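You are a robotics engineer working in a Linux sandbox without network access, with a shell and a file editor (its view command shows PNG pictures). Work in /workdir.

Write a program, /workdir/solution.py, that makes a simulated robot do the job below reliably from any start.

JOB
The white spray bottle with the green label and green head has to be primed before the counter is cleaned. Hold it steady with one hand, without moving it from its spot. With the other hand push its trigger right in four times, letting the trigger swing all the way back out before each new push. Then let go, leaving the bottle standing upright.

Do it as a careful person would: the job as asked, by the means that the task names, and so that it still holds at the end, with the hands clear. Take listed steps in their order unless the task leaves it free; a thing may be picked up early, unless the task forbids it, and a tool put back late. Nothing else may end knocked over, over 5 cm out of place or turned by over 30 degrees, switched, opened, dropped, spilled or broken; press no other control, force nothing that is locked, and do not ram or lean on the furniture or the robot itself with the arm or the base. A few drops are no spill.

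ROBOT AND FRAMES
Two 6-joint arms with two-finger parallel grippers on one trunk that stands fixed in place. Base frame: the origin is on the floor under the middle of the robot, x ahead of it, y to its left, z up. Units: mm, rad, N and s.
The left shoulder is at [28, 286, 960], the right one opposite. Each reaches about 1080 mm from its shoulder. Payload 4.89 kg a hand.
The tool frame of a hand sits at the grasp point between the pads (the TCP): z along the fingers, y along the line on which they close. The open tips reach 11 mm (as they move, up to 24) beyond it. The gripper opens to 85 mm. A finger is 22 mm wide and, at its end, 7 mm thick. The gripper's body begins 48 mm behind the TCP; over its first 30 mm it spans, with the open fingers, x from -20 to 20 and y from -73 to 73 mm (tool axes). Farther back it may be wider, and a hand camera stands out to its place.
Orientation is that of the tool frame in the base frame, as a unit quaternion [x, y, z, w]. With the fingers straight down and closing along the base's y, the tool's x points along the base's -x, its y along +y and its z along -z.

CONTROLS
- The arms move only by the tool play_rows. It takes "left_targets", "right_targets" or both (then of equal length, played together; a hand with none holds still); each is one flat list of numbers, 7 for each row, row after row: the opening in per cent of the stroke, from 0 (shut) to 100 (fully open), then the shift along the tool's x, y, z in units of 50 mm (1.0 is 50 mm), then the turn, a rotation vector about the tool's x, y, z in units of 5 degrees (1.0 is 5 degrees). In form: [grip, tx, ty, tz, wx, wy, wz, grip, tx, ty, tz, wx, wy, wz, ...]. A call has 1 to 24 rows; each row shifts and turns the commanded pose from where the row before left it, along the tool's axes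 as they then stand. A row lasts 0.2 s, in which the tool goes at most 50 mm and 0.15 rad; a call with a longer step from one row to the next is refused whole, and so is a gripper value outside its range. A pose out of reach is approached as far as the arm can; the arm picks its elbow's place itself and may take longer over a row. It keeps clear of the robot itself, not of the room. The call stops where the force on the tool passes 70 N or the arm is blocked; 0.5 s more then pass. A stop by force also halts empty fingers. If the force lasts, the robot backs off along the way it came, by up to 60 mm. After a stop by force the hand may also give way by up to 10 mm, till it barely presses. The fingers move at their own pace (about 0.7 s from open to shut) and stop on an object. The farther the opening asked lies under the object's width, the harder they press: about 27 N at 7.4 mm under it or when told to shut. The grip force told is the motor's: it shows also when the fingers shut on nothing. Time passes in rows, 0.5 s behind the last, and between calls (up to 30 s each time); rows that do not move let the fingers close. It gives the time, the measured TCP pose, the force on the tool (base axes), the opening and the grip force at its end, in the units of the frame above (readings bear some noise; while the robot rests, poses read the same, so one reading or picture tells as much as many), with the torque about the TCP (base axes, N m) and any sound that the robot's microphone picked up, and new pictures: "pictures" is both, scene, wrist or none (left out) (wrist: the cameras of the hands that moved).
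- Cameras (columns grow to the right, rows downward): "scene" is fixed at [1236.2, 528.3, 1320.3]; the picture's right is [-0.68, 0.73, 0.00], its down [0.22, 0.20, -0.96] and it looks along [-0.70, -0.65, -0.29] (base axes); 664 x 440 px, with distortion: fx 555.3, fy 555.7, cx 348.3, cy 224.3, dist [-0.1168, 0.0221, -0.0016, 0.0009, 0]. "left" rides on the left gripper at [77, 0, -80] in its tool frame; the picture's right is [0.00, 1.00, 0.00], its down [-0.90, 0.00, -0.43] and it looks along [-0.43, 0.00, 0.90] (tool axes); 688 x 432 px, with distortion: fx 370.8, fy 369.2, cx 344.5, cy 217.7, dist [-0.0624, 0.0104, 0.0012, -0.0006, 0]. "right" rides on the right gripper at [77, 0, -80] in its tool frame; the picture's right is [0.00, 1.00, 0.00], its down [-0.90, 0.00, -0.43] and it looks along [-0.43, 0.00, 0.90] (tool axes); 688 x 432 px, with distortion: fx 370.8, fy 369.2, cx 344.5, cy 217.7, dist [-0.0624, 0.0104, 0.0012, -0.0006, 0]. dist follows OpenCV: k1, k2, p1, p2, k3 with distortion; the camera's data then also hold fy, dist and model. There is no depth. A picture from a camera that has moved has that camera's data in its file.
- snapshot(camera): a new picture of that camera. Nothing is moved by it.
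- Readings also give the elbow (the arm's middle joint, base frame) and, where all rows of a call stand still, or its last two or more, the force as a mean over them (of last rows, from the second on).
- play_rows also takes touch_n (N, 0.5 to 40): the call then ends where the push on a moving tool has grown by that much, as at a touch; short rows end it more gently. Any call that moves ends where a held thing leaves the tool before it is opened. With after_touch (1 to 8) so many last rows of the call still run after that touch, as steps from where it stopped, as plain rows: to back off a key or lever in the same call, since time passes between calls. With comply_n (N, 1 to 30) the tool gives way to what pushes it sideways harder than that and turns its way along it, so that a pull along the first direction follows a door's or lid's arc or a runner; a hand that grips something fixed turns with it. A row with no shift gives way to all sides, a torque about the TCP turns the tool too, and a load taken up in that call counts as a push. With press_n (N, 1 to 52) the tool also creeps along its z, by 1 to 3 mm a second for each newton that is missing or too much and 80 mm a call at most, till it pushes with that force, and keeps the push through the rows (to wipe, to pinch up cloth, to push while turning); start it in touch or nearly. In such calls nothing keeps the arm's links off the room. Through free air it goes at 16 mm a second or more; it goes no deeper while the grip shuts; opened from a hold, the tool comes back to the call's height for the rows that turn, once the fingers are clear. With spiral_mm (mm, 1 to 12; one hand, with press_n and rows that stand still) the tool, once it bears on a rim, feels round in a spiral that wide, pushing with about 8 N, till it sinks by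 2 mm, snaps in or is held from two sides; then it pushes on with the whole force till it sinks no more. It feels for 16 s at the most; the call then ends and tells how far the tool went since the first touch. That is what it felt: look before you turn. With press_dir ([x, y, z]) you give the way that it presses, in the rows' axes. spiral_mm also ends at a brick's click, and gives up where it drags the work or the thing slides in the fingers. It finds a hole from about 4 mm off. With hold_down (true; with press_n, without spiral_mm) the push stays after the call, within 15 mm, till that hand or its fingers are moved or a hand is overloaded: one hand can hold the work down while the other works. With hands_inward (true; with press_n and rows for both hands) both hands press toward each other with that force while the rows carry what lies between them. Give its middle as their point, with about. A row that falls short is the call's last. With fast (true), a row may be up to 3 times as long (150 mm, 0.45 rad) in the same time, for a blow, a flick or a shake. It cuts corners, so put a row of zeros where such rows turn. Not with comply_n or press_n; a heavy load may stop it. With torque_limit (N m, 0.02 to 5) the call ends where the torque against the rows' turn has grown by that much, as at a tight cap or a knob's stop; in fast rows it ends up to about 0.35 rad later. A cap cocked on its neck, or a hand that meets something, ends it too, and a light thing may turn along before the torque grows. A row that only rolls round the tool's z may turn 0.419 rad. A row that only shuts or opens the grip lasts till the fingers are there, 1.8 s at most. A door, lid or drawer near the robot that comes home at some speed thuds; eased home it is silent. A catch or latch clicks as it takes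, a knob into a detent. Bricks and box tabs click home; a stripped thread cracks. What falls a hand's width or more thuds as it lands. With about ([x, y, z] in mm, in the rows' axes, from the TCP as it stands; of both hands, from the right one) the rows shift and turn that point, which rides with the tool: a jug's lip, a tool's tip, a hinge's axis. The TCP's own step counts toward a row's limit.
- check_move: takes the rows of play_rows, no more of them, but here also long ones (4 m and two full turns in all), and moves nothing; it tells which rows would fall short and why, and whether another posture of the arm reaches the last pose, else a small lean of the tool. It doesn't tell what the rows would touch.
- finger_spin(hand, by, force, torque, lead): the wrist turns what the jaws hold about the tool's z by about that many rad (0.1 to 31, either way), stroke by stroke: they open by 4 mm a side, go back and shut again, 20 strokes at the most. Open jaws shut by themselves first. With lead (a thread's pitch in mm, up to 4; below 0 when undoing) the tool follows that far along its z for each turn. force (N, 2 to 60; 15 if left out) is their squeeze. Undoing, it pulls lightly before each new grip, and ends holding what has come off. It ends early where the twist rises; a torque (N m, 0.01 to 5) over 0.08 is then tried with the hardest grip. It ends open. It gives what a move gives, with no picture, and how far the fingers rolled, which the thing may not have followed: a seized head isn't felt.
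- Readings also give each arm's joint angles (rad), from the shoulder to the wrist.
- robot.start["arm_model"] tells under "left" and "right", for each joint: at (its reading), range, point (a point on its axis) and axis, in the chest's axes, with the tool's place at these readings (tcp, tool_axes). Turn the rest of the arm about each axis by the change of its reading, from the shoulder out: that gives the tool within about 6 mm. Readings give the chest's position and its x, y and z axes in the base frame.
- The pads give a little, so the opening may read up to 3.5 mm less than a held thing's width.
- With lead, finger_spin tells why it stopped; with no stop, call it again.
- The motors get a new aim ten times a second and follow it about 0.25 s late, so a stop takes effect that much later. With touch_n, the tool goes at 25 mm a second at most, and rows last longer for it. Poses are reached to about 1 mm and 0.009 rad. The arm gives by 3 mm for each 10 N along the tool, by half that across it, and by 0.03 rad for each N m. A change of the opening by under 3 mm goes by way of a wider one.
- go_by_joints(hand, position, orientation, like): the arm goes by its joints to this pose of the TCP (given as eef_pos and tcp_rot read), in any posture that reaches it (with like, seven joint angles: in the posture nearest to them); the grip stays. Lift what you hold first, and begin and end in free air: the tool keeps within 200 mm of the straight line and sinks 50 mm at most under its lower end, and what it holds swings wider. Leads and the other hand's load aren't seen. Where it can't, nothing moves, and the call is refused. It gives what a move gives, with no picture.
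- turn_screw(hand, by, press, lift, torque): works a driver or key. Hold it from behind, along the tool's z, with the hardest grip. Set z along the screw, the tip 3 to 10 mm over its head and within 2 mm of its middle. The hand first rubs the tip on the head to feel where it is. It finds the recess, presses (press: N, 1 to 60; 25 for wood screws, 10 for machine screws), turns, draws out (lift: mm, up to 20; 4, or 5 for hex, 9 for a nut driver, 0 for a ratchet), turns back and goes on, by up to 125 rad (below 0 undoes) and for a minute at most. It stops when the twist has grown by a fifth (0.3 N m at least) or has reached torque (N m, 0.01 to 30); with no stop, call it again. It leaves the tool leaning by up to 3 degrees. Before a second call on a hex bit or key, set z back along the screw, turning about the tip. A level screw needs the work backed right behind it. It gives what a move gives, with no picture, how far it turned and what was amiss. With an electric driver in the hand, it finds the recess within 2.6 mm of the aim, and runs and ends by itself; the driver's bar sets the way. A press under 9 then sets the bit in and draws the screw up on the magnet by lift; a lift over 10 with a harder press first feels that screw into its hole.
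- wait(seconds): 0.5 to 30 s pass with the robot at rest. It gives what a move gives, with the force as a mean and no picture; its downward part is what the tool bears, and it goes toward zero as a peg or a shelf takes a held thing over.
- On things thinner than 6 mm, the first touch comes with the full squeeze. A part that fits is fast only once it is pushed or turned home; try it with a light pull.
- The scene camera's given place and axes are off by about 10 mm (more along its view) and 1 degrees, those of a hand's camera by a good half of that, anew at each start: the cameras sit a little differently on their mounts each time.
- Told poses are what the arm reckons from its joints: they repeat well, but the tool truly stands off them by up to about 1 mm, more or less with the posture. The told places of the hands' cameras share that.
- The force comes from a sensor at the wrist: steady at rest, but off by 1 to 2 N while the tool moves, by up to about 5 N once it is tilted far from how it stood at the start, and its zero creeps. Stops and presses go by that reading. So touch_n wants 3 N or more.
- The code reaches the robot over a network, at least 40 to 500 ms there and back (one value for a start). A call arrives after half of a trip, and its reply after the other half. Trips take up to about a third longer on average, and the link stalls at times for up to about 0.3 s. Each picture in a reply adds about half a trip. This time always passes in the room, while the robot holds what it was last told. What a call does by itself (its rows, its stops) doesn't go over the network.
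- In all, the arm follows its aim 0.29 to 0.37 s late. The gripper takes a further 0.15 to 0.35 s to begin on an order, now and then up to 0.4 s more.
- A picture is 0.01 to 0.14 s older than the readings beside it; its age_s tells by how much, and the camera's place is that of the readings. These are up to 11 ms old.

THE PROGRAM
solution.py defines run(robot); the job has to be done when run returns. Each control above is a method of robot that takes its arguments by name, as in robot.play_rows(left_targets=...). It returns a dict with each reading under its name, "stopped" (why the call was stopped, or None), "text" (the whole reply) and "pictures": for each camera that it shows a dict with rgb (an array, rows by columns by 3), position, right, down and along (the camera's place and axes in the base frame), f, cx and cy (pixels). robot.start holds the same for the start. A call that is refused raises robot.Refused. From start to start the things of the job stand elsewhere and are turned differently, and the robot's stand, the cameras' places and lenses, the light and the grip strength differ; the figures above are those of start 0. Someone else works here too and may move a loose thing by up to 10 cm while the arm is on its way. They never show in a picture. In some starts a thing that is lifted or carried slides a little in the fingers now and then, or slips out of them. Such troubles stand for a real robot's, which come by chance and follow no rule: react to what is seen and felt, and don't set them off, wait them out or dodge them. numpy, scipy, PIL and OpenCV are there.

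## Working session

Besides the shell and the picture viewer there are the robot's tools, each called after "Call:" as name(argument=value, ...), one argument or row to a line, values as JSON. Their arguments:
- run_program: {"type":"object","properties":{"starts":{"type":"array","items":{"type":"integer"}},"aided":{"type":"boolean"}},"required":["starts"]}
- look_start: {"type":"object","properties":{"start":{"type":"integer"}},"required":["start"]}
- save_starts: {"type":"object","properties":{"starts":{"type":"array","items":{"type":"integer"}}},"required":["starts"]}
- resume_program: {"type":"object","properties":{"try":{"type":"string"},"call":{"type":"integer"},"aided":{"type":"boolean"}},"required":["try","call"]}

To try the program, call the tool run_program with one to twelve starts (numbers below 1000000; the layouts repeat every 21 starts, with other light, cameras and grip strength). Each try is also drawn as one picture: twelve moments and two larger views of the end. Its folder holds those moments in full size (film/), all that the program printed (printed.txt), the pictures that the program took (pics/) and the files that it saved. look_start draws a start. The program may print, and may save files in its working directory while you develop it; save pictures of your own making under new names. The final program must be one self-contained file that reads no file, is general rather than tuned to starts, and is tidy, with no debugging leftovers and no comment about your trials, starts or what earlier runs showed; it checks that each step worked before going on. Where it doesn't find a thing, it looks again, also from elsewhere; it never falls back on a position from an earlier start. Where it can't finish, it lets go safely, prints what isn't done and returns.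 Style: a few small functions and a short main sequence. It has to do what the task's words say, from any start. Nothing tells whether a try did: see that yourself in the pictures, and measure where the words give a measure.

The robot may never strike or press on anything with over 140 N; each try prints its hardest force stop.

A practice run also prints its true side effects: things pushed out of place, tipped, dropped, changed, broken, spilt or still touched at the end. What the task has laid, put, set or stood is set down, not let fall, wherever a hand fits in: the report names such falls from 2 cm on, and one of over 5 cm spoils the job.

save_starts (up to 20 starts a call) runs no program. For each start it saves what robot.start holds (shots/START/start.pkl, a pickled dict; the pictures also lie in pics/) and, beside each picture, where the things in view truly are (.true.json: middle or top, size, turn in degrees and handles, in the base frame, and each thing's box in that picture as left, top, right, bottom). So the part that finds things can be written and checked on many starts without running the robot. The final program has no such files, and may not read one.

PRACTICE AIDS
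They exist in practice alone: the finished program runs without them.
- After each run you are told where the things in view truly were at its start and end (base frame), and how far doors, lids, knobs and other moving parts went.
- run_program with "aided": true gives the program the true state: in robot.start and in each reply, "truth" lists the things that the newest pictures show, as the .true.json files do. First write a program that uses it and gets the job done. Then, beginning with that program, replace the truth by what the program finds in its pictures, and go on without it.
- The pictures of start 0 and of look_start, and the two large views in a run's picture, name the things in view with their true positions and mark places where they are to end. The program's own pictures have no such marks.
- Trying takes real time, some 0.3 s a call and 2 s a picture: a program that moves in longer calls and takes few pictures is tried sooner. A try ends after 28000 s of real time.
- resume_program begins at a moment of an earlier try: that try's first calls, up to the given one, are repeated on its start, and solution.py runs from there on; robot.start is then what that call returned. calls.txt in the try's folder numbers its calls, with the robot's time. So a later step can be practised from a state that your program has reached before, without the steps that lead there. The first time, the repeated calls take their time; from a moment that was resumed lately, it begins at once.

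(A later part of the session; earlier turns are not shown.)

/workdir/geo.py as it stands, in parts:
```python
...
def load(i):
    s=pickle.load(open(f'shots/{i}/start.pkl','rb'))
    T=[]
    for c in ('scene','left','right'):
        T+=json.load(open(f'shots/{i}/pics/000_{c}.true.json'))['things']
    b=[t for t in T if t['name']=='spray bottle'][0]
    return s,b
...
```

View /workdir/a.png

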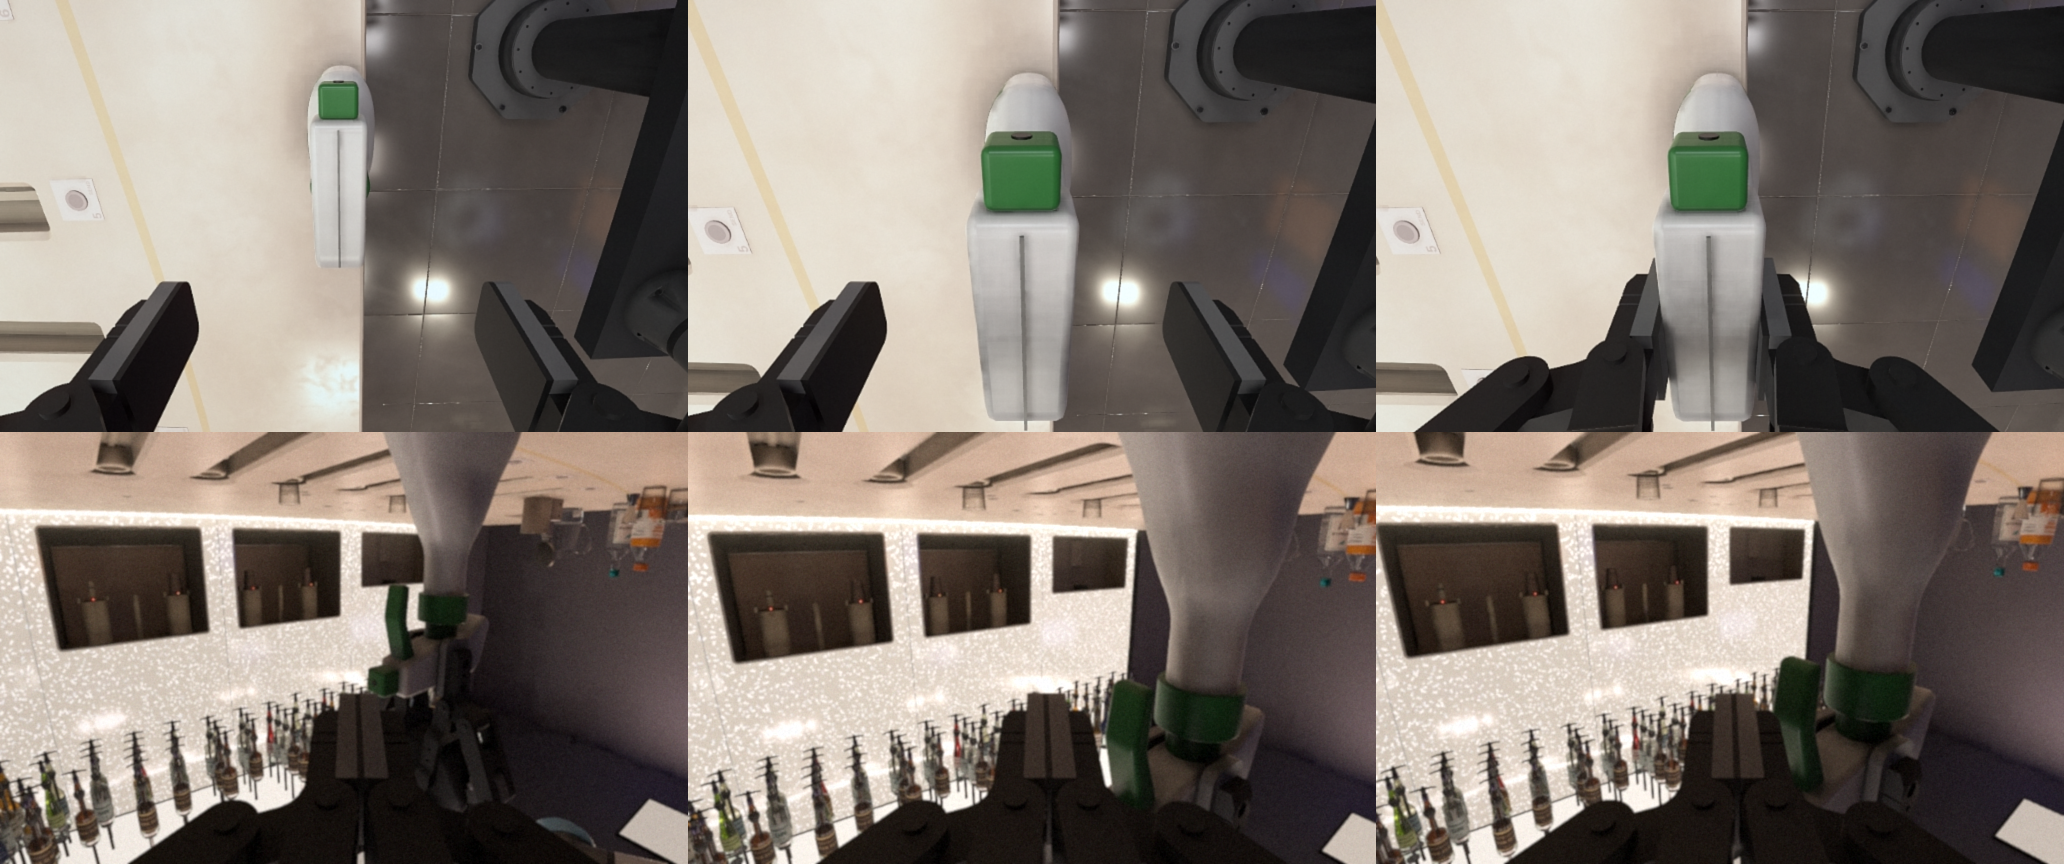

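View /workdir/b.png

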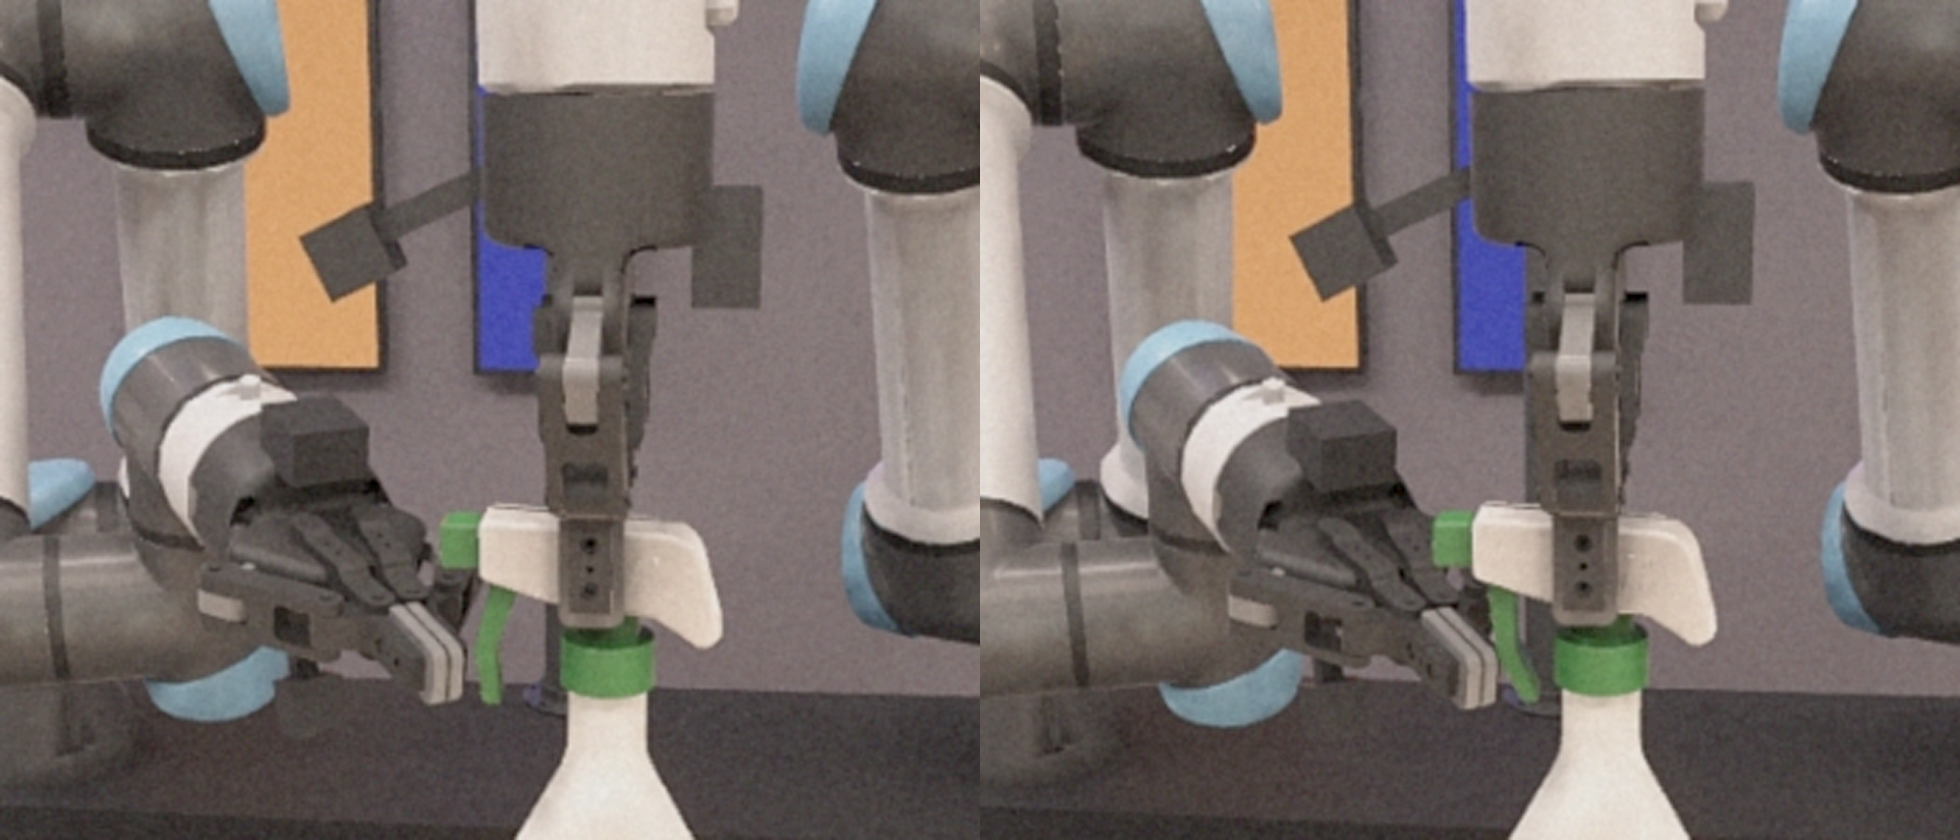

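```bash
cd /workdir; cat > kin.py <<'E'
import numpy as np
from scipy.spatial.transform import Rotation as Rot
from scipy.spatial.distance import cdist
UP=np.array([0,0,1.])
SIDE={'left':-1,'right':1}
LIM=np.array([[-2.967,2.967],[-1.658,1.955],[0.035,2.862],[-1.152,4.765],[-2.967,2.967],[-3.054,3.054]])
def unit(a): return a/np.linalg.norm(a)
def frame(z,x):
    z=unit(np.array(z,float)); x=np.array(x,float); x=unit(x-z*(x@z))
    return np.c_[x,np.cross(z,x),z]
def az(a,t=0):
    a,t=np.radians([a,t]); return np.array([np.cos(a)*np.cos(t),np.sin(a)*np.cos(t),-np.sin(t)])
def fk(h,q):
    M=np.array([1,SIDE[h],1.])
    e=np.array([np.cos(q[0]),np.sin(q[0]),0]); n=np.cross(UP,e)
    d=lambda a: np.sin(a)*e+np.cos(a)*UP
    base=np.array([60,-420,960.])
    el=base+425*d(q[1]); w1=el+392*d(q[1]+q[2]); psi=q[1]+q[2]-q[3]
    a=d(psi+np.pi/2); b=d(psi+np.pi)
    w2=w1+134*n; w=w2+100*a; z=b*np.sin(q[4])+n*np.cos(q[4])
    x=-a*np.cos(q[5])+np.cross(z,-a)*np.sin(q[5])
    J=np.array([base+138*n,el+138*n,el+7*n,w1+7*n,w2,w,w+242*z])*M
    return J[-1],frame(z*M,x*M),J
def ik(h,p,R):
    M=np.array([1,SIDE[h],1.]); z=R[:,2]*M; x=R[:,0]*M
    w=p*M-242*z-[60,-420,960]
    q0=np.arctan2(w[1],w[0])-np.arcsin(min(1,134/np.hypot(w[0],w[1])))
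    e=np.array([np.cos(q0),np.sin(q0),0]); n=np.cross(UP,e)
    q4=np.arccos(np.clip(z@n,-1,1)); psi=np.arctan2(-z@e,-z[2])
    a=np.cos(psi)*e-np.sin(psi)*UP
    w1=w-100*a; r,hh=w1@e,w1[2]
    c=(r*r+hh*hh-425**2-392**2)/(2*425*392)
    if abs(c)>1: return None
    q2=np.arccos(c); q1=np.arctan2(r,hh)-np.arctan2(392*np.sin(q2),425+392*c)
    q5=np.arctan2(x@np.cross(z,-a),x@-a)
    return np.array([q0,q1,q2,q1+q2-psi,q4,q5])
if __name__=='__main__':
    import pickle
    for i in (0,3,15):
        s=pickle.load(open(f'shots/{i}/start.pkl','rb'))
        for h in SIDE:
            q=np.delete(s[h+'_joint angles'],2); p,R,J=fk(h,q)
            print(np.round(p-s[h+'_eef_pos'],1),Rot.from_matrix(R.T@Rot.from_quat(s[h+'_tcp_rot']).as_matrix()).magnitude(),np.round(ik(h,p,R)-q,4))
    for h,q,p,r in (('right',[0.312, 0.405, 2.011, 3.8, 1.281, -0.052],[639.4, -19.7, 1113.6],[-0.229, 0.732, 0.192, 0.612]),('left',[0.361, 0.468, 0.946, 1.41, 1.574, 1.915],[647.2, 56.0, 1158.9],[-0.701, 0.713, 0.002, 0.001])):
        print(np.round(ik(h,np.array(p),Rot.from_quat(r).as_matrix())-q,4))
E
python3 kin.py
```

```text
[ 0.2  0.4 -0.1] 0.00020367320510333278 [-0.  0.  0.  0.  0. -0.]
[-0.8  0.4 -0.6] 0.0024385493441735034 [ 0. -0.  0.  0.  0.  0.]
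[-0.2 -0.1  0.1] 0.002245415871741774 [ 0. -0.  0.  0.  0.  0.]
[-0.  -0.1  0.2] 0.002010343940884017 [-0. -0.  0.  0.  0. -0.]
[0.1 0.4 0.3] 0.002494358701766305 [ 0. -0.  0.  0.  0.  0.]
[ 0.6 -0.  -0.1] 0.0010879827512939222 [-0. -0.  0.  0.  0. -0.]
[-0.0004 -0.0009 -0.0014 -0.0013 -0.001  -0.001 ]
[-0.     -0.0006 -0.0008 -0.0002  0.0003 -0.0002]
```

```bash
cd /workdir; cat > feas.py <<'E'
from kin import *
import itertools,sys
def toolballs(g):
    B=[(0,0,-68,22),(0,0,-115,44),(0,0,-160,42),(0,0,-200,44),(0,0,-245,58),(84,0,-93,22),(55,0,-108,10),(-48,0,-96,30)]
    for s in (-1,1):
        B+=[(0,s*(42+g*.13),-60,22),(0,s*(20+g*.38),-38,19)]
    for s in (-1,1):
        B+=[(0,s*(g/2+3),12,12),(0,s*(g/2+3),-10,12)]
    return np.array(B,float)
def balls(h,q,g):
    p,R,J=fk(h,q); T=toolballs(g)
    arm=[np.c_[np.linspace(J[a],J[b],n),np.full(n,r)] for a,b,n,r in ((0,1,6,65),(2,3,8,52),(3,4,3,58),(4,5,2,58))]
    return np.vstack(arm+[np.c_[p+T[:,:3]@R.T,T[:,3]]])
BOT=np.array([(-30,243,18),(-10,253,19),(12,254,19),(32,257,17),(51,259,12),(42,225,9),(42,208,9),(0,218,18),(0,195,15),(0,165,25),(10,138,28),(-10,138,28)]+[(u,z,31) for u in (-24,0,24) for z in (25,65,105)],float)
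def bottle(c,u): return np.c_[c+BOT[:,:1]*u+BOT[:,1:2]*UP,BOT[:,2]]
def gap(A,B): return (cdist(A[:,:3],B[:,:3])-A[:,3:]-B[:,3]).min()
def jm(q): return min((q-LIM[:,0]).min(),(LIM[:,1]-q).min(),q[2]-.2,q[4]-.2,np.pi-q[4]-.2)
def holds(c,phi,kinds):
    u=az(phi); v=np.cross(UP,u)
    if 'head' in kinds:
      for th in range(-80,81,10):
        z=-np.sin(np.radians(th))*u-np.cos(np.radians(th))*UP
        for s in (-1,1): yield ('head',th,s),c+u*8+UP*256,frame(z,s*np.cross(v,z)),24
    if 'neck' in kinds:
      for a in range(-60,61,15):
        for t in (0,10,20):
          for s in (-1,1): yield ('neck',a,t,s),c+UP*197,frame(az(phi+a,t),s*UP),28
    if 'body' in kinds:
      for a in (0,180):
        for t in (0,15,30,45):
          for s in (-1,1): yield ('body',a,t,s),c+UP*90-az(phi+a)*12,frame(az(phi+a,t),s*UP),58
def pushes(c,phi):
    u=az(phi)
    for a in range(-105,106,15):
        for t in (0,15,30):
            z=az(phi+180+a,t)
            for r in (0,90,180,270):
                R=frame(z,-UP)@Rot.from_euler('z',r,degrees=True).as_matrix()
                yield (a,t,r),c+u*40+UP*207-z*8,R
def best(c,phi,kinds):
    Bo=bottle(c,az(phi)); H=[];P=[]
    for h in SIDE:
        for k,p,R,g in holds(c,phi,kinds):
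            qs=[ik(h,p-R[:,2]*d,R) for d in (0,130)]
            if any(q is None for q in qs): continue
            A=balls(h,qs[0],g)
            s=min(min(map(jm,qs))*150,gap(balls(h,qs[0],85)[:-4],Bo)*3,(A[6:,2]-A[6:,3]).min()-940)
            if s>0: H.append((s,h,k,A))
        for k,p,R in pushes(c,phi):
            qs=[ik(h,p-R[:,2]*d+az(phi)*e,R) for d,e in ((0,-8),(0,25),(120,25))]
            if any(q is None for q in qs): continue
            A=balls(h,qs[0],0)
            s=min(min(map(jm,qs))*150,gap(A[:-4],Bo)*3,(A[6:,2]-A[6:,3]).min()-940)
            if s>0: P.append((s,h,k,A))
    b=(0,)
    H.sort(key=lambda a:-a[0]);P.sort(key=lambda a:-a[0])
    for s,h,k,A in H:
        for s2,h2,k2,A2 in P:
            if h!=h2 and min(s,s2)>b[0]:
                g=gap(A,A2)
                sc=min(s,s2,g*2)
                if sc>b[0]: b=(round(sc,1),h,k,k2,round(s),round(s2),round(g))
    return b
if __name__=='__main__':
    import json
    from geo import load
    for i in range(21):
        s,b=load(i); c=np.array(b['centre']);c[2]=900; phi=(b['yaw']+360)%360-180
        print(i,c[:2],phi)
        for k in ('head','neck','body'): print('     ',*best(c,phi,[k]))
E
time python3 feas.py
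```

```text
0 [897.  21.] 148.0
      26.0 left ('head', 30, -1) (45, 15, 0) 48 36 13
      0
      0
1 [859. 214.] 174.0
      36.0 left ('head', 20, -1) (45, 15, 0) 65 36 23
      0
      0
2 [749. 140.] -32.0
      29.6 left ('head', -60, 1) (-75, 15, 0) 34 38 15
      2.5 left ('neck', 0, 10, -1) (-75, 15, 270) 31 23 1
      0
3 [755. -50.] 75.0
      36.0 right ('head', -50, 1) (45, 15, 0) 50 36 20
      2.5 right ('neck', 0, 20, -1) (75, 15, 0) 2 47 2
      0
4 [642. -63.] 116.0
      36.8 right ('head', -20, 1) (0, 15, 0) 40 37 20
      2.7 right ('neck', 0, 10, -1) (45, 0, 0) 24 9 1
      0
5 [628. -55.] 148.0
      40.4 left ('head', 10, -1) (60, 15, 0) 62 40 21
      0
      0
6 [818. 162.] -141.0
      26.0 left ('head', 30, -1) (-45, 15, 0) 59 36 13
      0
      0
7 [900. -81.] 43.0
      29.6 right ('head', -60, -1) (75, 15, 0) 34 47 15
      2.5 right ('neck', 0, 10, 1) (75, 15, 270) 8 23 1
      0
8 [780. 104.] -138.0
      26.0 right ('head', 30, -1) (-45, 15, 0) 59 36 13
      0
      0
9 [810.  31.] -164.0
      26.0 left ('head', 30, -1) (45, 15, 0) 59 36 13
      0
      0
10 [849. -21.] 114.0
      9.0 left ('head', 50, 1) (105, 0, 270) 23 9 11
      0
      0
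11 [870. -76.] 109.0
      9.0 left ('head', 50, 1) (45, 0, 270) 23 9 9
      2.1 right ('neck', -15, 20, 1) (75, 15, 270) 7 23 1
      0
12 [823.   4.] -156.0
      26.0 right ('head', 30, -1) (-45, 15, 0) 59 36 13
      0
      0
13 [852. 131.] -88.0
      34.3 left ('head', -60, -1) (-60, 15, 0) 34 40 18
      2.5 left ('neck', 0, 20, -1) (-75, 15, 0) 2 47 2
      0
14 [780. -18.] 45.0
      29.6 right ('head', -60, 1) (75, 15, 0) 34 46 15
      2.5 right ('neck', 0, 10, 1) (75, 15, 270) 5 23 1
      0
15 [824. 320.] 155.0
      26.5 left ('head', 20, -1) (60, 15, 0) 72 40 13
      0
      0
16 [ 873. -110.] 150.0
      9.0 left ('head', 50, -1) (60, 0, 270) 23 9 5
      0
      0
17 [852. -32.] 26.0
      24.6 right ('head', -60, 1) (90, 15, 0) 34 27 12
      2.5 right ('neck', 0, 10, -1) (75, 15, 270) 31 13 1
      0
18 [798. 107.] -97.0
      33.4 left ('head', -60, -1) (-60, 15, 0) 33 40 18
      2.7 left ('neck', 0, 10, 1) (-45, 0, 0) 9 9 1
      0
19 [655. 211.] -88.0
      40.4 left ('head', 10, 1) (-60, 15, 0) 50 40 21
      2.7 left ('neck', 0, 10, 1) (-45, 0, 0) 15 9 1
      0
20 [647.  58.] -91.0
      37.6 left ('head', -10, -1) (-60, 15, 0) 57 40 19
      2.5 left ('neck', 0, 20, -1) (-75, 15, 0) 2 47 2
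      0
real	0m12.212s
user	0m11.695s
sys	0m0.116s
```

```bash
cd /workdir; cat > core.py <<'E'
import itertools

import cv2
import numpy as np
from scipy.optimize import least_squares
from scipy.spatial.distance import cdist
from scipy.spatial.transform import Rotation

UP = np.array([0.0, 0.0, 1.0])
MIRROR = {"left": np.array([1.0, -1.0, 1.0]), "right": np.ones(3)}
SHOULDER = np.array([60.0, -420.0, 960.0])
UPPER_ARM, FOREARM, WRIST_SIDE, WRIST_LINK, HAND_LENGTH = 425.0, 392.0, 134.0, 100.0, 242.0
JOINT_MIN = np.array([-2.96, -1.65, 0.15, -1.15, 0.1, -3.05])
JOINT_MAX = np.array([2.96, 1.95, 2.86, 4.76, 3.04, 3.05])
STAND_OFF = 120.0


class Trouble(Exception):
    """A step did not work."""


def direction(azimuth, dip=0.0):
    a, d = np.radians([azimuth, dip])
    return np.array([np.cos(a) * np.cos(d), np.sin(a) * np.cos(d), -np.sin(d)])


def tool_axes(z, x):
    x = x - z * (x @ z)
    x = x / np.linalg.norm(x)
    return np.column_stack([x, np.cross(z, x), z])


def bottle_axes(bottle):
    return np.column_stack([direction(bottle[3]), direction(bottle[3] + 90), UP])


def forward(hand, q):
    out = np.array([np.cos(q[0]), np.sin(q[0]), 0.0])
    side = np.array([-out[1], out[0], 0.0])
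    pitch = np.cumsum([q[1], q[2], np.pi / 2 - q[3], np.pi / 2])
    upper, fore, link, down = np.outer(np.sin(pitch), out) + np.outer(np.cos(pitch), UP)
    z = down * np.sin(q[4]) + side * np.cos(q[4])
    x = -link * np.cos(q[5]) + np.cross(link, z) * np.sin(q[5])
    steps = [SHOULDER + 138 * side, UPPER_ARM * upper, -131 * side, FOREARM * fore,
             (WRIST_SIDE - 7) * side, WRIST_LINK * link, HAND_LENGTH * z]
    chain = np.cumsum(steps, axis=0) * MIRROR[hand]
    return chain[-1], tool_axes(z * MIRROR[hand], x * MIRROR[hand]), chain


def inverse(hand, position, axes):
    x, z = axes[:, 0] * MIRROR[hand], axes[:, 2] * MIRROR[hand]
    wrist = position * MIRROR[hand] - HAND_LENGTH * z - SHOULDER
    swing = np.arctan2(wrist[1], wrist[0]) - np.arcsin(min(1.0, WRIST_SIDE / np.hypot(*wrist[:2])))
    out = np.array([np.cos(swing), np.sin(swing), 0.0])
    pitch = np.arctan2(-z @ out, -z[2])
    link = np.cos(pitch) * out - np.sin(pitch) * UP
    reach, rise = (wrist - WRIST_LINK * link) @ out, wrist[2] - WRIST_LINK * link[2]
    cosine = (reach**2 + rise**2 - UPPER_ARM**2 - FOREARM**2) / (2 * UPPER_ARM * FOREARM)
    elbow = np.arccos(np.clip(cosine, -1, 1))
    lift = np.arctan2(reach, rise) - np.arctan2(FOREARM * np.sin(elbow), UPPER_ARM + FOREARM * np.cos(elbow))
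    bend = np.arccos(np.clip(z[1] * out[0] - z[0] * out[1], -1, 1))
    roll = np.arctan2(x @ np.cross(link, z), -x @ link)
    return np.array([swing, lift, elbow, lift + elbow - pitch, bend, roll])


def joint_margin(q):
    return min((q - JOINT_MIN).min(), (JOINT_MAX - q).min())


def balls(rods):
    """Balls (x, y, z, radius) along rods given as (start, end, radius)."""
    rows = []
    for start, end, radius in rods:
        count = 1 + int(np.ceil(np.linalg.norm(np.subtract(end, start)) / radius))
        rows.append(np.column_stack([np.linspace(start, end, count), np.full(count, radius)]))
    return np.vstack(rows)


def hand_balls(opening):
    rods = [((0, 0, -125), (0, 0, -215), 42), ((0, 0, -250), (0, 0, -250), 58), ((0, -35, -78), (0, 35, -78), 20),
            ((45, 0, -112), (84, 0, -93), 10), ((84, 0, -93), (84, 0, -93), 22), ((-48, 0, -96), (-48, 0, -96), 30)]
    half, back = opening / 2, 13 * (opening / 85) ** 2
    for s in (-1, 1):
        rods += [((0, s * (half + 20), -31 - back), (0, s * (50 + half / 4), -66 - back), 13),
                 ((0, s * (half + 7), -28 - back), (0, s * 13, -75), 18)]
    pads = [(0, s * (half + 2), z - back, 11) for s in (-1, 1) for z in (-8, 3, 14)]
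    return np.vstack([balls(rods), pads])


def placed(shape, position, axes):
    return np.column_stack([position + shape[:, :3] @ axes.T, shape[:, 3]])


def arm_balls(hand, q, shape):
    position, axes, chain = forward(hand, q)
    links = [(chain[0], chain[1], 65), (chain[2], chain[3], 52), (chain[3], chain[4], 56)]
    return np.vstack([balls(links), placed(shape, position, axes)])


def clearance(a, b):
    return (cdist(a[:, :3], b[:, :3]) - a[:, 3:] - b[:, 3]).min()


BOTTLE_BALLS = balls([((-28, 0, 252), (32, 0, 256), 17), ((-35, 0, 235), (-35, 0, 235), 13), ((51, 0, 259), (51, 0, 259), 12),
                      ((0, 0, 172), (0, 0, 222), 17), ((-10, 0, 150), (10, 0, 150), 23), ((-22, 0, 120), (22, 0, 120), 28),
                      ((-24, 0, 90), (24, 0, 90), 30), ((-24, 0, 55), (24, 0, 55), 30)])
OPEN_HAND, SHUT_HAND, HOLDING_HAND = hand_balls(85), hand_balls(0), hand_balls(30)
PADS = 6


def holds():
    """(preference, TCP, tool axes, width), in the bottle's frame."""
    for lean, sign, along in itertools.product(range(-80, 71, 10), (-1, 1), (-8, 12)):
        z = direction(180, 90 - lean)
        yield 10 - abs(lean) / 20, np.array([along, 0, 255.0]) - 4 * z, tool_axes(z, sign * np.cross(z, [0, 1, 0])), 25
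    for azimuth, dip, sign in itertools.product(range(-90, 91, 15), (10, 25), (-1, 1)):
        z = direction(azimuth, dip)
        yield -abs(azimuth) / 20, np.array([0, 0, 178.0]) - 4 * z, tool_axes(z, sign * UP), 40


def pushes():
    for azimuth, dip, roll in itertools.product((-120, -105, -90, -75, -60, -50, 50, 60, 75, 90, 105, 120), (0, 10, 20, 30), range(0, 360, 90)):
        z = direction(180 + azimuth, dip)
        axes = tool_axes(z, -UP) @ Rotation.from_euler("z", roll, degrees=True).as_matrix()
        thick = 11 if roll % 180 else 8
        face = np.cross(UP, direction(180 + azimuth)) * np.sign(azimuth) * -1
        corner = np.array([45.0, 7 * np.sign(azimuth) * np.sign(90.1 - abs(azimuth)), 207])
        yield -abs(abs(azimuth) - 75) / 15 - (3 if roll % 180 else 0) - dip / 15, corner - face * thick - (8 if abs(azimuth) < 91 else 14) * z, axes


def rate(hand, poses, shape, bottle):
    """The smallest margin (mm or so) of an arm at these poses, and its shape there."""
    joints = [inverse(hand, *pose) for pose in poses]
    margin = 100 * min(map(joint_margin, joints))
    if margin < 0:
        return margin, None
    arms = [arm_balls(hand, q, shape) for q in joints]
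    solid = placed(BOTTLE_BALLS, bottle[:3], bottle_axes(bottle))
    low = min((a[:, 2] - a[:, 3]).min() for a in arms) - bottle[2] - 60
    return min(margin, low, 2 * min(clearance(a[:-PADS], solid) for a in arms)), np.vstack(arms)


def plan(bottle, verbose=False):
    B = bottle_axes(bottle)
    grips, prods = [], []
    for hand in MIRROR:
        for k, (liking, p, R, width) in enumerate(holds()):
            P, A = bottle[:3] + B @ p, B @ R
            m, _ = rate(hand, [(P - d * A[:, 2], A) for d in (0, STAND_OFF)], OPEN_HAND, bottle)
            if m > 0:
                m2, shape = rate(hand, [(P, A)], HOLDING_HAND, bottle)
                grips.append((min(m, m2), liking, hand, (p, R, width), shape))
        for liking, p, R in pushes():
            P, A = bottle[:3] + B @ p, B @ R
            m, shape = rate(hand, [(P + e * B[:, 0] - d * A[:, 2], A) for e, d in ((-18, 0), (15, 0), (15, STAND_OFF))], SHUT_HAND, bottle)
            if m > 0:
                prods.append((m, liking, hand, (p, R), shape))
    best, choice = -np.inf, None
    worth = lambda m: 20 * np.log(min(m, 25))
    pairs = [(worth(min(g[0], p[0])) + g[1] + p[1], g, p) for g in grips for p in prods if g[2] != p[2]]
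    for bound, g, p in sorted(pairs, key=lambda t: -t[0]):
        if bound <= best:
            break
        gap = clearance(g[4], p[4])
        if gap > 3:
            score = worth(min(g[0], p[0], gap)) + g[1] + p[1]
            if score > best:
                best, choice = score, (g, p, gap)
    if choice is None:
        raise Trouble("no pair of poses reaches the bottle")
    g, p, gap = choice
    if verbose:
        z, zp = g[3][1][:, 2], p[3][1][:, 2]
        print(f"score {best:.0f} hold {g[2]} {'head' if g[3][2]==25 else 'CONE'} at {np.round(g[3][0])} az {np.degrees(np.arctan2(z[1],z[0])):.0f} dip {np.degrees(np.arcsin(-z[2])):.0f} camx {np.round(g[3][1][:,0],1)} m {g[0]:.0f} | push az {np.degrees(np.arctan2(-zp[1],-zp[0])):.0f} dip {np.degrees(np.arcsin(-zp[2])):.0f} camx {np.round(p[3][1][:,0],1)} m {p[0]:.0f} | gap {gap:.0f}")
    return g[2], g[3], p[2], p[3]
E
cat > feas2.py <<'E'
from core import *
from geo import load
import time
for l,p,R in list(pushes())[::16]: print(np.round(p),np.round(R[:,2],2))
for i in range(21):
    s,b=load(i); c=np.array(b['centre']);c[2]=900; phi=(b['yaw']+360)%360-180
    print(i,c[:2],phi,end=' '); t=time.time()
    plan(np.r_[c,phi],True)
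print(time.time()-t)
E
python3 feas2.py
```

```text
[ 45.  -9. 207.] [0.5  0.87 0.  ]
[ 49.  -9. 207.] [0.26 0.97 0.  ]
[ 53. -15. 207.] [0. 1. 0.]
[ 55. -13. 207.] [-0.26  0.97  0.  ]
[ 56. -10. 207.] [-0.5   0.87  0.  ]
[ 56.  -8. 207.] [-0.64  0.77  0.  ]
[ 56.   8. 207.] [-0.64 -0.77  0.  ]
[ 56.  10. 207.] [-0.5  -0.87  0.  ]
[ 55.  13. 207.] [-0.26 -0.97  0.  ]
[ 53.  15. 207.] [-0. -1.  0.]
[ 49.   9. 207.] [ 0.26 -0.97  0.  ]
[ 45.   9. 207.] [ 0.5  -0.87  0.  ]
0 [897.  21.] 148.0 Traceback (most recent call last):
  File "/workdir/feas2.py", line 8, in <module>
    plan(np.r_[c,phi],True)
    ~~~~^^^^^^^^^^^^^^^^^^^
  File "/workdir/core.py", line 170, in plan
    raise Trouble("no pair of poses reaches the bottle")
core.Trouble: no pair of poses reaches the bottle
```

```bash
cd /workdir; python3 - <<'E'
import re
s=open('core.py').read()
s=s.replace("7 * np.sign(azimuth) * np.sign(90.1 - abs(azimuth))","7 * np.sign(azimuth) * np.sign(90 - abs(azimuth))").replace("(8 if abs(azimuth) < 91 else 14) * z","(6 if abs(azimuth) > 70 else 11) * z")
open('core.py','w').write(s)
from core import *
for l,p,R,w in list(holds())[::4]:
    A=placed(OPEN_HAND,p,R)[:-PADS]; A2=placed(HOLDING_HAND,p,R)[:-PADS]
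    print(np.round(p),np.round(R[:,2],2),round(clearance(A,BOTTLE_BALLS)),round(clearance(A2,BOTTLE_BALLS)))
L=list(pushes())
for i in range(0,96,4):
    print(np.round(L[i][1]),np.round(L[i][2][:,2],2),[round(clearance(placed(SHUT_HAND,p-[18,0,0],R)[:-PADS],BOTTLE_BALLS)) for l,p,R in L[i:i+4]])
E
```

```text
[-12.   0. 256.] [ 0.98 -0.   -0.17] 18 -8
[-12.   0. 256.] [ 0.94 -0.   -0.34] 20 -6
[-11.   0. 257.] [ 0.87 -0.   -0.5 ] 22 -4
[-11.   0. 258.] [ 0.77 -0.   -0.64] 24 -1
[-11.   0. 258.] [ 0.64 -0.   -0.77] 27 1
[-10.   0. 258.] [ 0.5  -0.   -0.87] 29 4
[ -9.   0. 259.] [ 0.34 -0.   -0.94] 32 6
[ -9.   0. 259.] [ 0.17 -0.   -0.98] 33 6
[ -8.  -0. 259.] [-0.  0. -1.] 33 7
[ -7.  -0. 259.] [-0.17  0.   -0.98] 32 6
[ -7.  -0. 259.] [-0.34  0.   -0.94] 30 4
[ -6.  -0. 258.] [-0.5   0.   -0.87] 25 2
[ -5.  -0. 258.] [-0.64  0.   -0.77] 17 -1
[ -5.  -0. 258.] [-0.77  0.   -0.64] 12 -4
[ -5.  -0. 257.] [-0.87  0.   -0.5 ] 7 -7
[ -4.  -0. 256.] [-0.94  0.   -0.34] -2 -10
[ -0.   4. 179.] [ 0.   -0.98 -0.17] 28 5
[ -1.   4. 179.] [ 0.25 -0.95 -0.17] 27 5
[ -2.   3. 179.] [ 0.49 -0.85 -0.17] 26 5
[ -3.   3. 179.] [ 0.7  -0.7  -0.17] 26 4
[ -3.   2. 179.] [ 0.85 -0.49 -0.17] 20 4
[ -4.   1. 179.] [ 0.95 -0.25 -0.17] 15 5
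[ -4.   0. 179.] [ 0.98  0.   -0.17] 13 5
[ -4.  -1. 179.] [ 0.95  0.25 -0.17] 15 5
[ -3.  -2. 179.] [ 0.85  0.49 -0.17] 20 4
[ -3.  -3. 179.] [ 0.7   0.7  -0.17] 26 4
[ -2.  -3. 179.] [ 0.49  0.85 -0.17] 26 5
[ -1.  -4. 179.] [ 0.25  0.95 -0.17] 27 5
[ -0.  -4. 179.] [ 0.    0.98 -0.17] 28 5
[ 49.  -2. 207.] [0.5  0.87 0.  ] [-11, 0, -11, 0]
[ 49.  -2. 208.] [ 0.49  0.85 -0.17] [-10, -2, -10, -2]
[ 49.  -2. 209.] [ 0.47  0.81 -0.34] [-13, -2, -13, -2]
[ 49.  -2. 210.] [ 0.43  0.75 -0.5 ] [-15, -8, -15, -8]
[ 51.  -1. 207.] [0.26 0.97 0.  ] [-4, 6, -4, 6]
[ 51.  -1. 208.] [ 0.25  0.95 -0.17] [-3, 5, -3, 5]
[ 51.  -1. 209.] [ 0.24  0.91 -0.34] [-6, -1, -6, -1]
[ 51.  -0. 210.] [ 0.22  0.84 -0.5 ] [-8, -9, -8, -9]
[ 53.  -6. 207.] [0. 1. 0.] [9, 16, 9, 16]
[ 53.  -6. 208.] [ 0.    0.98 -0.17] [9, 11, 9, 11]
[ 53.  -6. 209.] [ 0.    0.94 -0.34] [8, 4, 8, 4]
[ 53.  -5. 210.] [ 0.    0.87 -0.5 ] [6, -4, 6, -4]
[ 54. -11. 207.] [-0.26  0.97  0.  ] [19, 22, 19, 22]
[ 54. -11. 208.] [-0.25  0.95 -0.17] [19, 15, 19, 15]
[ 54. -10. 209.] [-0.24  0.91 -0.34] [17, 8, 17, 8]
[ 54. -10. 210.] [-0.22  0.84 -0.5 ] [13, 1, 13, 1]
[ 57. -13. 207.] [-0.5   0.87  0.  ] [27, 24, 27, 24]
[ 57. -12. 209.] [-0.49  0.85 -0.17] [25, 17, 25, 17]
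[ 57. -12. 211.] [-0.47  0.81 -0.34] [19, 10, 19, 10]
[ 57. -11. 212.] [-0.43  0.75 -0.5 ] [13, 2, 13, 2]
[ 58. -10. 207.] [-0.64  0.77  0.  ] [29, 22, 29, 22]
[ 58. -10. 209.] [-0.63  0.75 -0.17] [24, 14, 24, 14]
[ 58. -10. 211.] [-0.6   0.72 -0.34] [18, 7, 18, 7]
[ 57.  -9. 212.] [-0.56  0.66 -0.5 ] [11, -1, 11, -1]
```

```bash
cd /workdir; python3 - <<'E'
s=open('core.py').read()
s=s.replace("""                m2, shape = rate(hand, [(P, A)], HOLDING_HAND, bottle)
                grips.append((min(m, m2), liking, hand, (p, R, width), shape))""","""                shape = arm_balls(hand, inverse(hand, P, A), HOLDING_HAND)
                grips.append((m, liking, hand, (p, R, width), shape))""")
s=s.replace("(-120, -105, -90, -75, -60, -50, 50, 60, 75, 90, 105, 120)","(-105, -90, -75, -60, -50, 50, 60, 75, 90, 105)")
open('core.py','w').write(s)
E
sed -i '/^for l,p,R/d' feas2.py; python3 feas2.py
cat > feas3.py <<'E'
from core import *
import io,contextlib,sys
for x,y in ((620,0),(800,300),(900,-100),(950,0),(1000,0),(1000,200),(950,-200),(850,-200),(900,420)):
    r=''
    for phi in range(-180,180,20):
        f=io.StringIO()
        try:
            with contextlib.redirect_stdout(f): plan(np.array([x,y,900,phi]),True)
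            t=f.getvalue().split(); r+=f' {t[4][0]}{t[1]:>3}'
        except Trouble: r+='  -- '
    print(f'{x:5}{y:5}',r,flush=True)
E
python3 feas3.py
```

```text
0 [897.  21.] 148.0   620    0   --   --   --   --   --   --   --   --   --   --   --   --   --   --   --   --   --   -- 
  800  300   --   --   --   --   --   --   --   --   --   --   --   --   --   --   --   --   --   -- 
  900 -100   --   --   --   --   --   --   --   --   --   --   --   --   --   --   --   --   --   -- 
  950    0   --   --   --   --   --   --   --   --   --   --   --   --   --   --   --   --   --   -- 
 1000    0   --   --   --   --   --   --   --   --   --   --   --   --   --   --   --   --   --   -- 
 1000  200   --   --   --   --   --   --   --   --   --   --   --   --   --   --   --   --   --   -- 
  950 -200   --   --   --   --   --   --   --   --   --   --   --   --   --   --   --   --   --   -- 
  850 -200   --   --   --   --   --   --   --   --   --   --   --   --   --   --   --   --   --   -- 
  900  420   --   --   --   --   --   --   --   --   --   --   --   --   --   --   --   --   --   -- Traceback (most recent call last):
  File "/workdir/feas2.py", line 7, in <module>
    plan(np.r_[c,phi],True)
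    ~~~~^^^^^^^^^^^^^^^^^^^
  File "/workdir/core.py", line 170, in plan
    raise Trouble("no pair of poses reaches the bottle")
core.Trouble: no pair of poses reaches the bottle
```

```bash
cd /workdir; python3 - <<'E'
s=open('core.py').read()
s=s.replace("low = min((a[:, 2] - a[:, 3]).min() for a in arms)","low = min((a[:, 2] - a[:, 3])[a[:, 0] > 300].min() for a in arms)")
open('core.py','w').write(s)
E
python3 feas2.py; python3 feas3.py
```

```text
0 [897.  21.] 148.0 score 71 hold left head at [ -6.  -0. 258.] az 180 dip 60 camx [ 0.9  0.  -0.5] m 24 | push az 75 dip 10 camx [ 0.   0.2 -1. ] m 36 | gap 25
1 [859. 214.] 174.0 score 73 hold left head at [ -7.  -0. 259.] az 180 dip 70 camx [ 0.9  0.  -0.3] m 40 | push az 75 dip 10 camx [ 0.   0.2 -1. ] m 37 | gap 33
2 [749. 140.] -32.0 score 73 hold left head at [ -9.   0. 259.] az -0 dip 80 camx [-1.  -0.  -0.2] m 47 | push az -75 dip 10 camx [ 0.  -0.2 -1. ] m 30 | gap 30
3 [755. -50.] 75.0 score 73 hold right head at [ -9.   0. 259.] az -0 dip 70 camx [-0.9 -0.  -0.3] m 36 | push az 75 dip 10 camx [ 0.   0.2 -1. ] m 36 | gap 29
4 [642. -63.] 116.0 score 74 hold right head at [ -8.  -0. 259.] az 180 dip 90 camx [-1. -0.  0.] m 27 | push az 75 dip 10 camx [ 0.   0.2 -1. ] m 37 | gap 31
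5 [628. -55.] 148.0 score 73 hold left head at [ -7.  -0. 259.] az 180 dip 80 camx [ 1.  -0.  -0.2] m 40 | push az 75 dip 10 camx [ 0.   0.2 -1. ] m 35 | gap 32
6 [818. 162.] -141.0 score 71 hold left head at [ -6.  -0. 258.] az 180 dip 60 camx [-0.9 -0.   0.5] m 44 | push az -60 dip 10 camx [ 0.1 -0.2 -1. ] m 25 | gap 35
7 [900. -81.] 43.0 score 72 hold right head at [-10.   0. 258.] az -0 dip 60 camx [-0.9 -0.  -0.5] m 42 | push az 75 dip 10 camx [ 0.   0.2 -1. ] m 38 | gap 29
8 [780. 104.] -138.0 score 72 hold right head at [ -6.  -0. 258.] az 180 dip 60 camx [ 0.9  0.  -0.5] m 52 | push az -75 dip 10 camx [ 0.  -0.2 -1. ] m 36 | gap 25
9 [810.  31.] -164.0 score 72 hold right head at [ -6.  -0. 258.] az 180 dip 60 camx [ 0.9  0.  -0.5] m 53 | push az -75 dip 10 camx [ 0.  -0.2 -1. ] m 38 | gap 25
10 [849. -21.] 114.0 score 70 hold left head at [ -5.  -0. 258.] az 180 dip 50 camx [ 0.8  0.  -0.6] m 43 | push az 50 dip 10 camx [ 0.1  0.1 -1. ] m 38 | gap 25
11 [870. -76.] 109.0 score 62 hold left head at [ -5.  -0. 258.] az 180 dip 40 camx [-0.6  0.   0.8] m 24 | push az 50 dip 10 camx [ 0.1  0.1 -1. ] m 38 | gap 17
12 [823.   4.] -156.0 score 72 hold right head at [ -6.  -0. 258.] az 180 dip 60 camx [ 0.9  0.  -0.5] m 53 | push az -75 dip 10 camx [ 0.  -0.2 -1. ] m 37 | gap 25
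13 [852. 131.] -88.0 score 71 hold left head at [-11.   0. 257.] az -0 dip 30 camx [-0.5  0.  -0.9] m 38 | push az -75 dip 10 camx [ 0.  -0.2 -1. ] m 36 | gap 29
14 [780. -18.] 45.0 score 73 hold right head at [ -9.   0. 259.] az -0 dip 70 camx [-0.9 -0.  -0.3] m 47 | push az 75 dip 10 camx [ 0.   0.2 -1. ] m 35 | gap 29
15 [824. 320.] 155.0 score 73 hold left head at [ -7.  -0. 259.] az 180 dip 70 camx [-0.9 -0.   0.3] m 41 | push az 75 dip 10 camx [ 0.   0.2 -1. ] m 36 | gap 33
16 [ 873. -110.] 150.0 score 70 hold left head at [ -5.  -0. 258.] az 180 dip 50 camx [ 0.8  0.  -0.6] m 27 | push az 50 dip 10 camx [ 0.1  0.1 -1. ] m 36 | gap 25
17 [852. -32.] 26.0 score 71 hold right head at [-10.   0. 258.] az -0 dip 60 camx [-0.9 -0.  -0.5] m 59 | push az 75 dip 20 camx [ 0.1  0.3 -0.9] m 27 | gap 24
18 [798. 107.] -97.0 score 71 hold left head at [-11.   0. 257.] az -0 dip 30 camx [-0.5  0.  -0.9] m 27 | push az -75 dip 10 camx [ 0.  -0.2 -1. ] m 36 | gap 29
19 [655. 211.] -88.0 score 74 hold left head at [ -8.  -0. 259.] az 180 dip 90 camx [-1. -0.  0.] m 60 | push az -75 dip 10 camx [ 0.  -0.2 -1. ] m 36 | gap 31
20 [647.  58.] -91.0 score 73 hold left head at [ -9.   0. 259.] az -0 dip 80 camx [-1.  -0.  -0.2] m 51 | push az -75 dip 10 camx [ 0.  -0.2 -1. ] m 36 | gap 30
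0.22980737686157227
  620    0  h 73 h 73 h 74 h 73 h 73 h 73 h 73 h 73 h 73 h 73 h 73 h 73 h 73 h 73 h 73 h 73 h 74 h 73
  800  300  h 73 h 73 h 69 h 71 C 56 h 72 h 73 h 73 h 49 C 37 h 61 h 69 h 69 C 59 C 51 h 66 h 73 h 73
  900 -100  h 72 h 72 h 72 h 70 C 56 h 70 h 71 h 70 h 59 h 45 h 48 h 72 h 72 h 71 C 56 h 62 h 59 h 70
  950    0  h 60 h 59 h 62 h 62 C 51 h 64 h 71 h 70 h 45  --  h 45 h 70 h 71 h 64 C 51 h 62 h 62 h 59
 1000    0  h 47 h 47 h 46 C 43 C 47 C 51 h 61 h 47  --   --   --  h 47 h 61 C 51 C 47 C 43 h 46 h 47
 1000  200   --   --   --   --   --   --   --   --   --   --   --   --   --   --   --   --   --   -- 
  950 -200  h 71 h 71 h 65  --   --   --   --   --   --   --   --   --   --  C 59 C 51 C 46  --   -- 
  850 -200  h 73 h 73 h 73 h 72 C 56 h 70 h 71 h 70 h 59 h 45 h 49 h 73 h 72 h 72 C 56 h 62 h 71 h 72
  900  420   --   --   --   --   --   --   --   --   --   --   --   --   --   --   --   --   --   -- 
```

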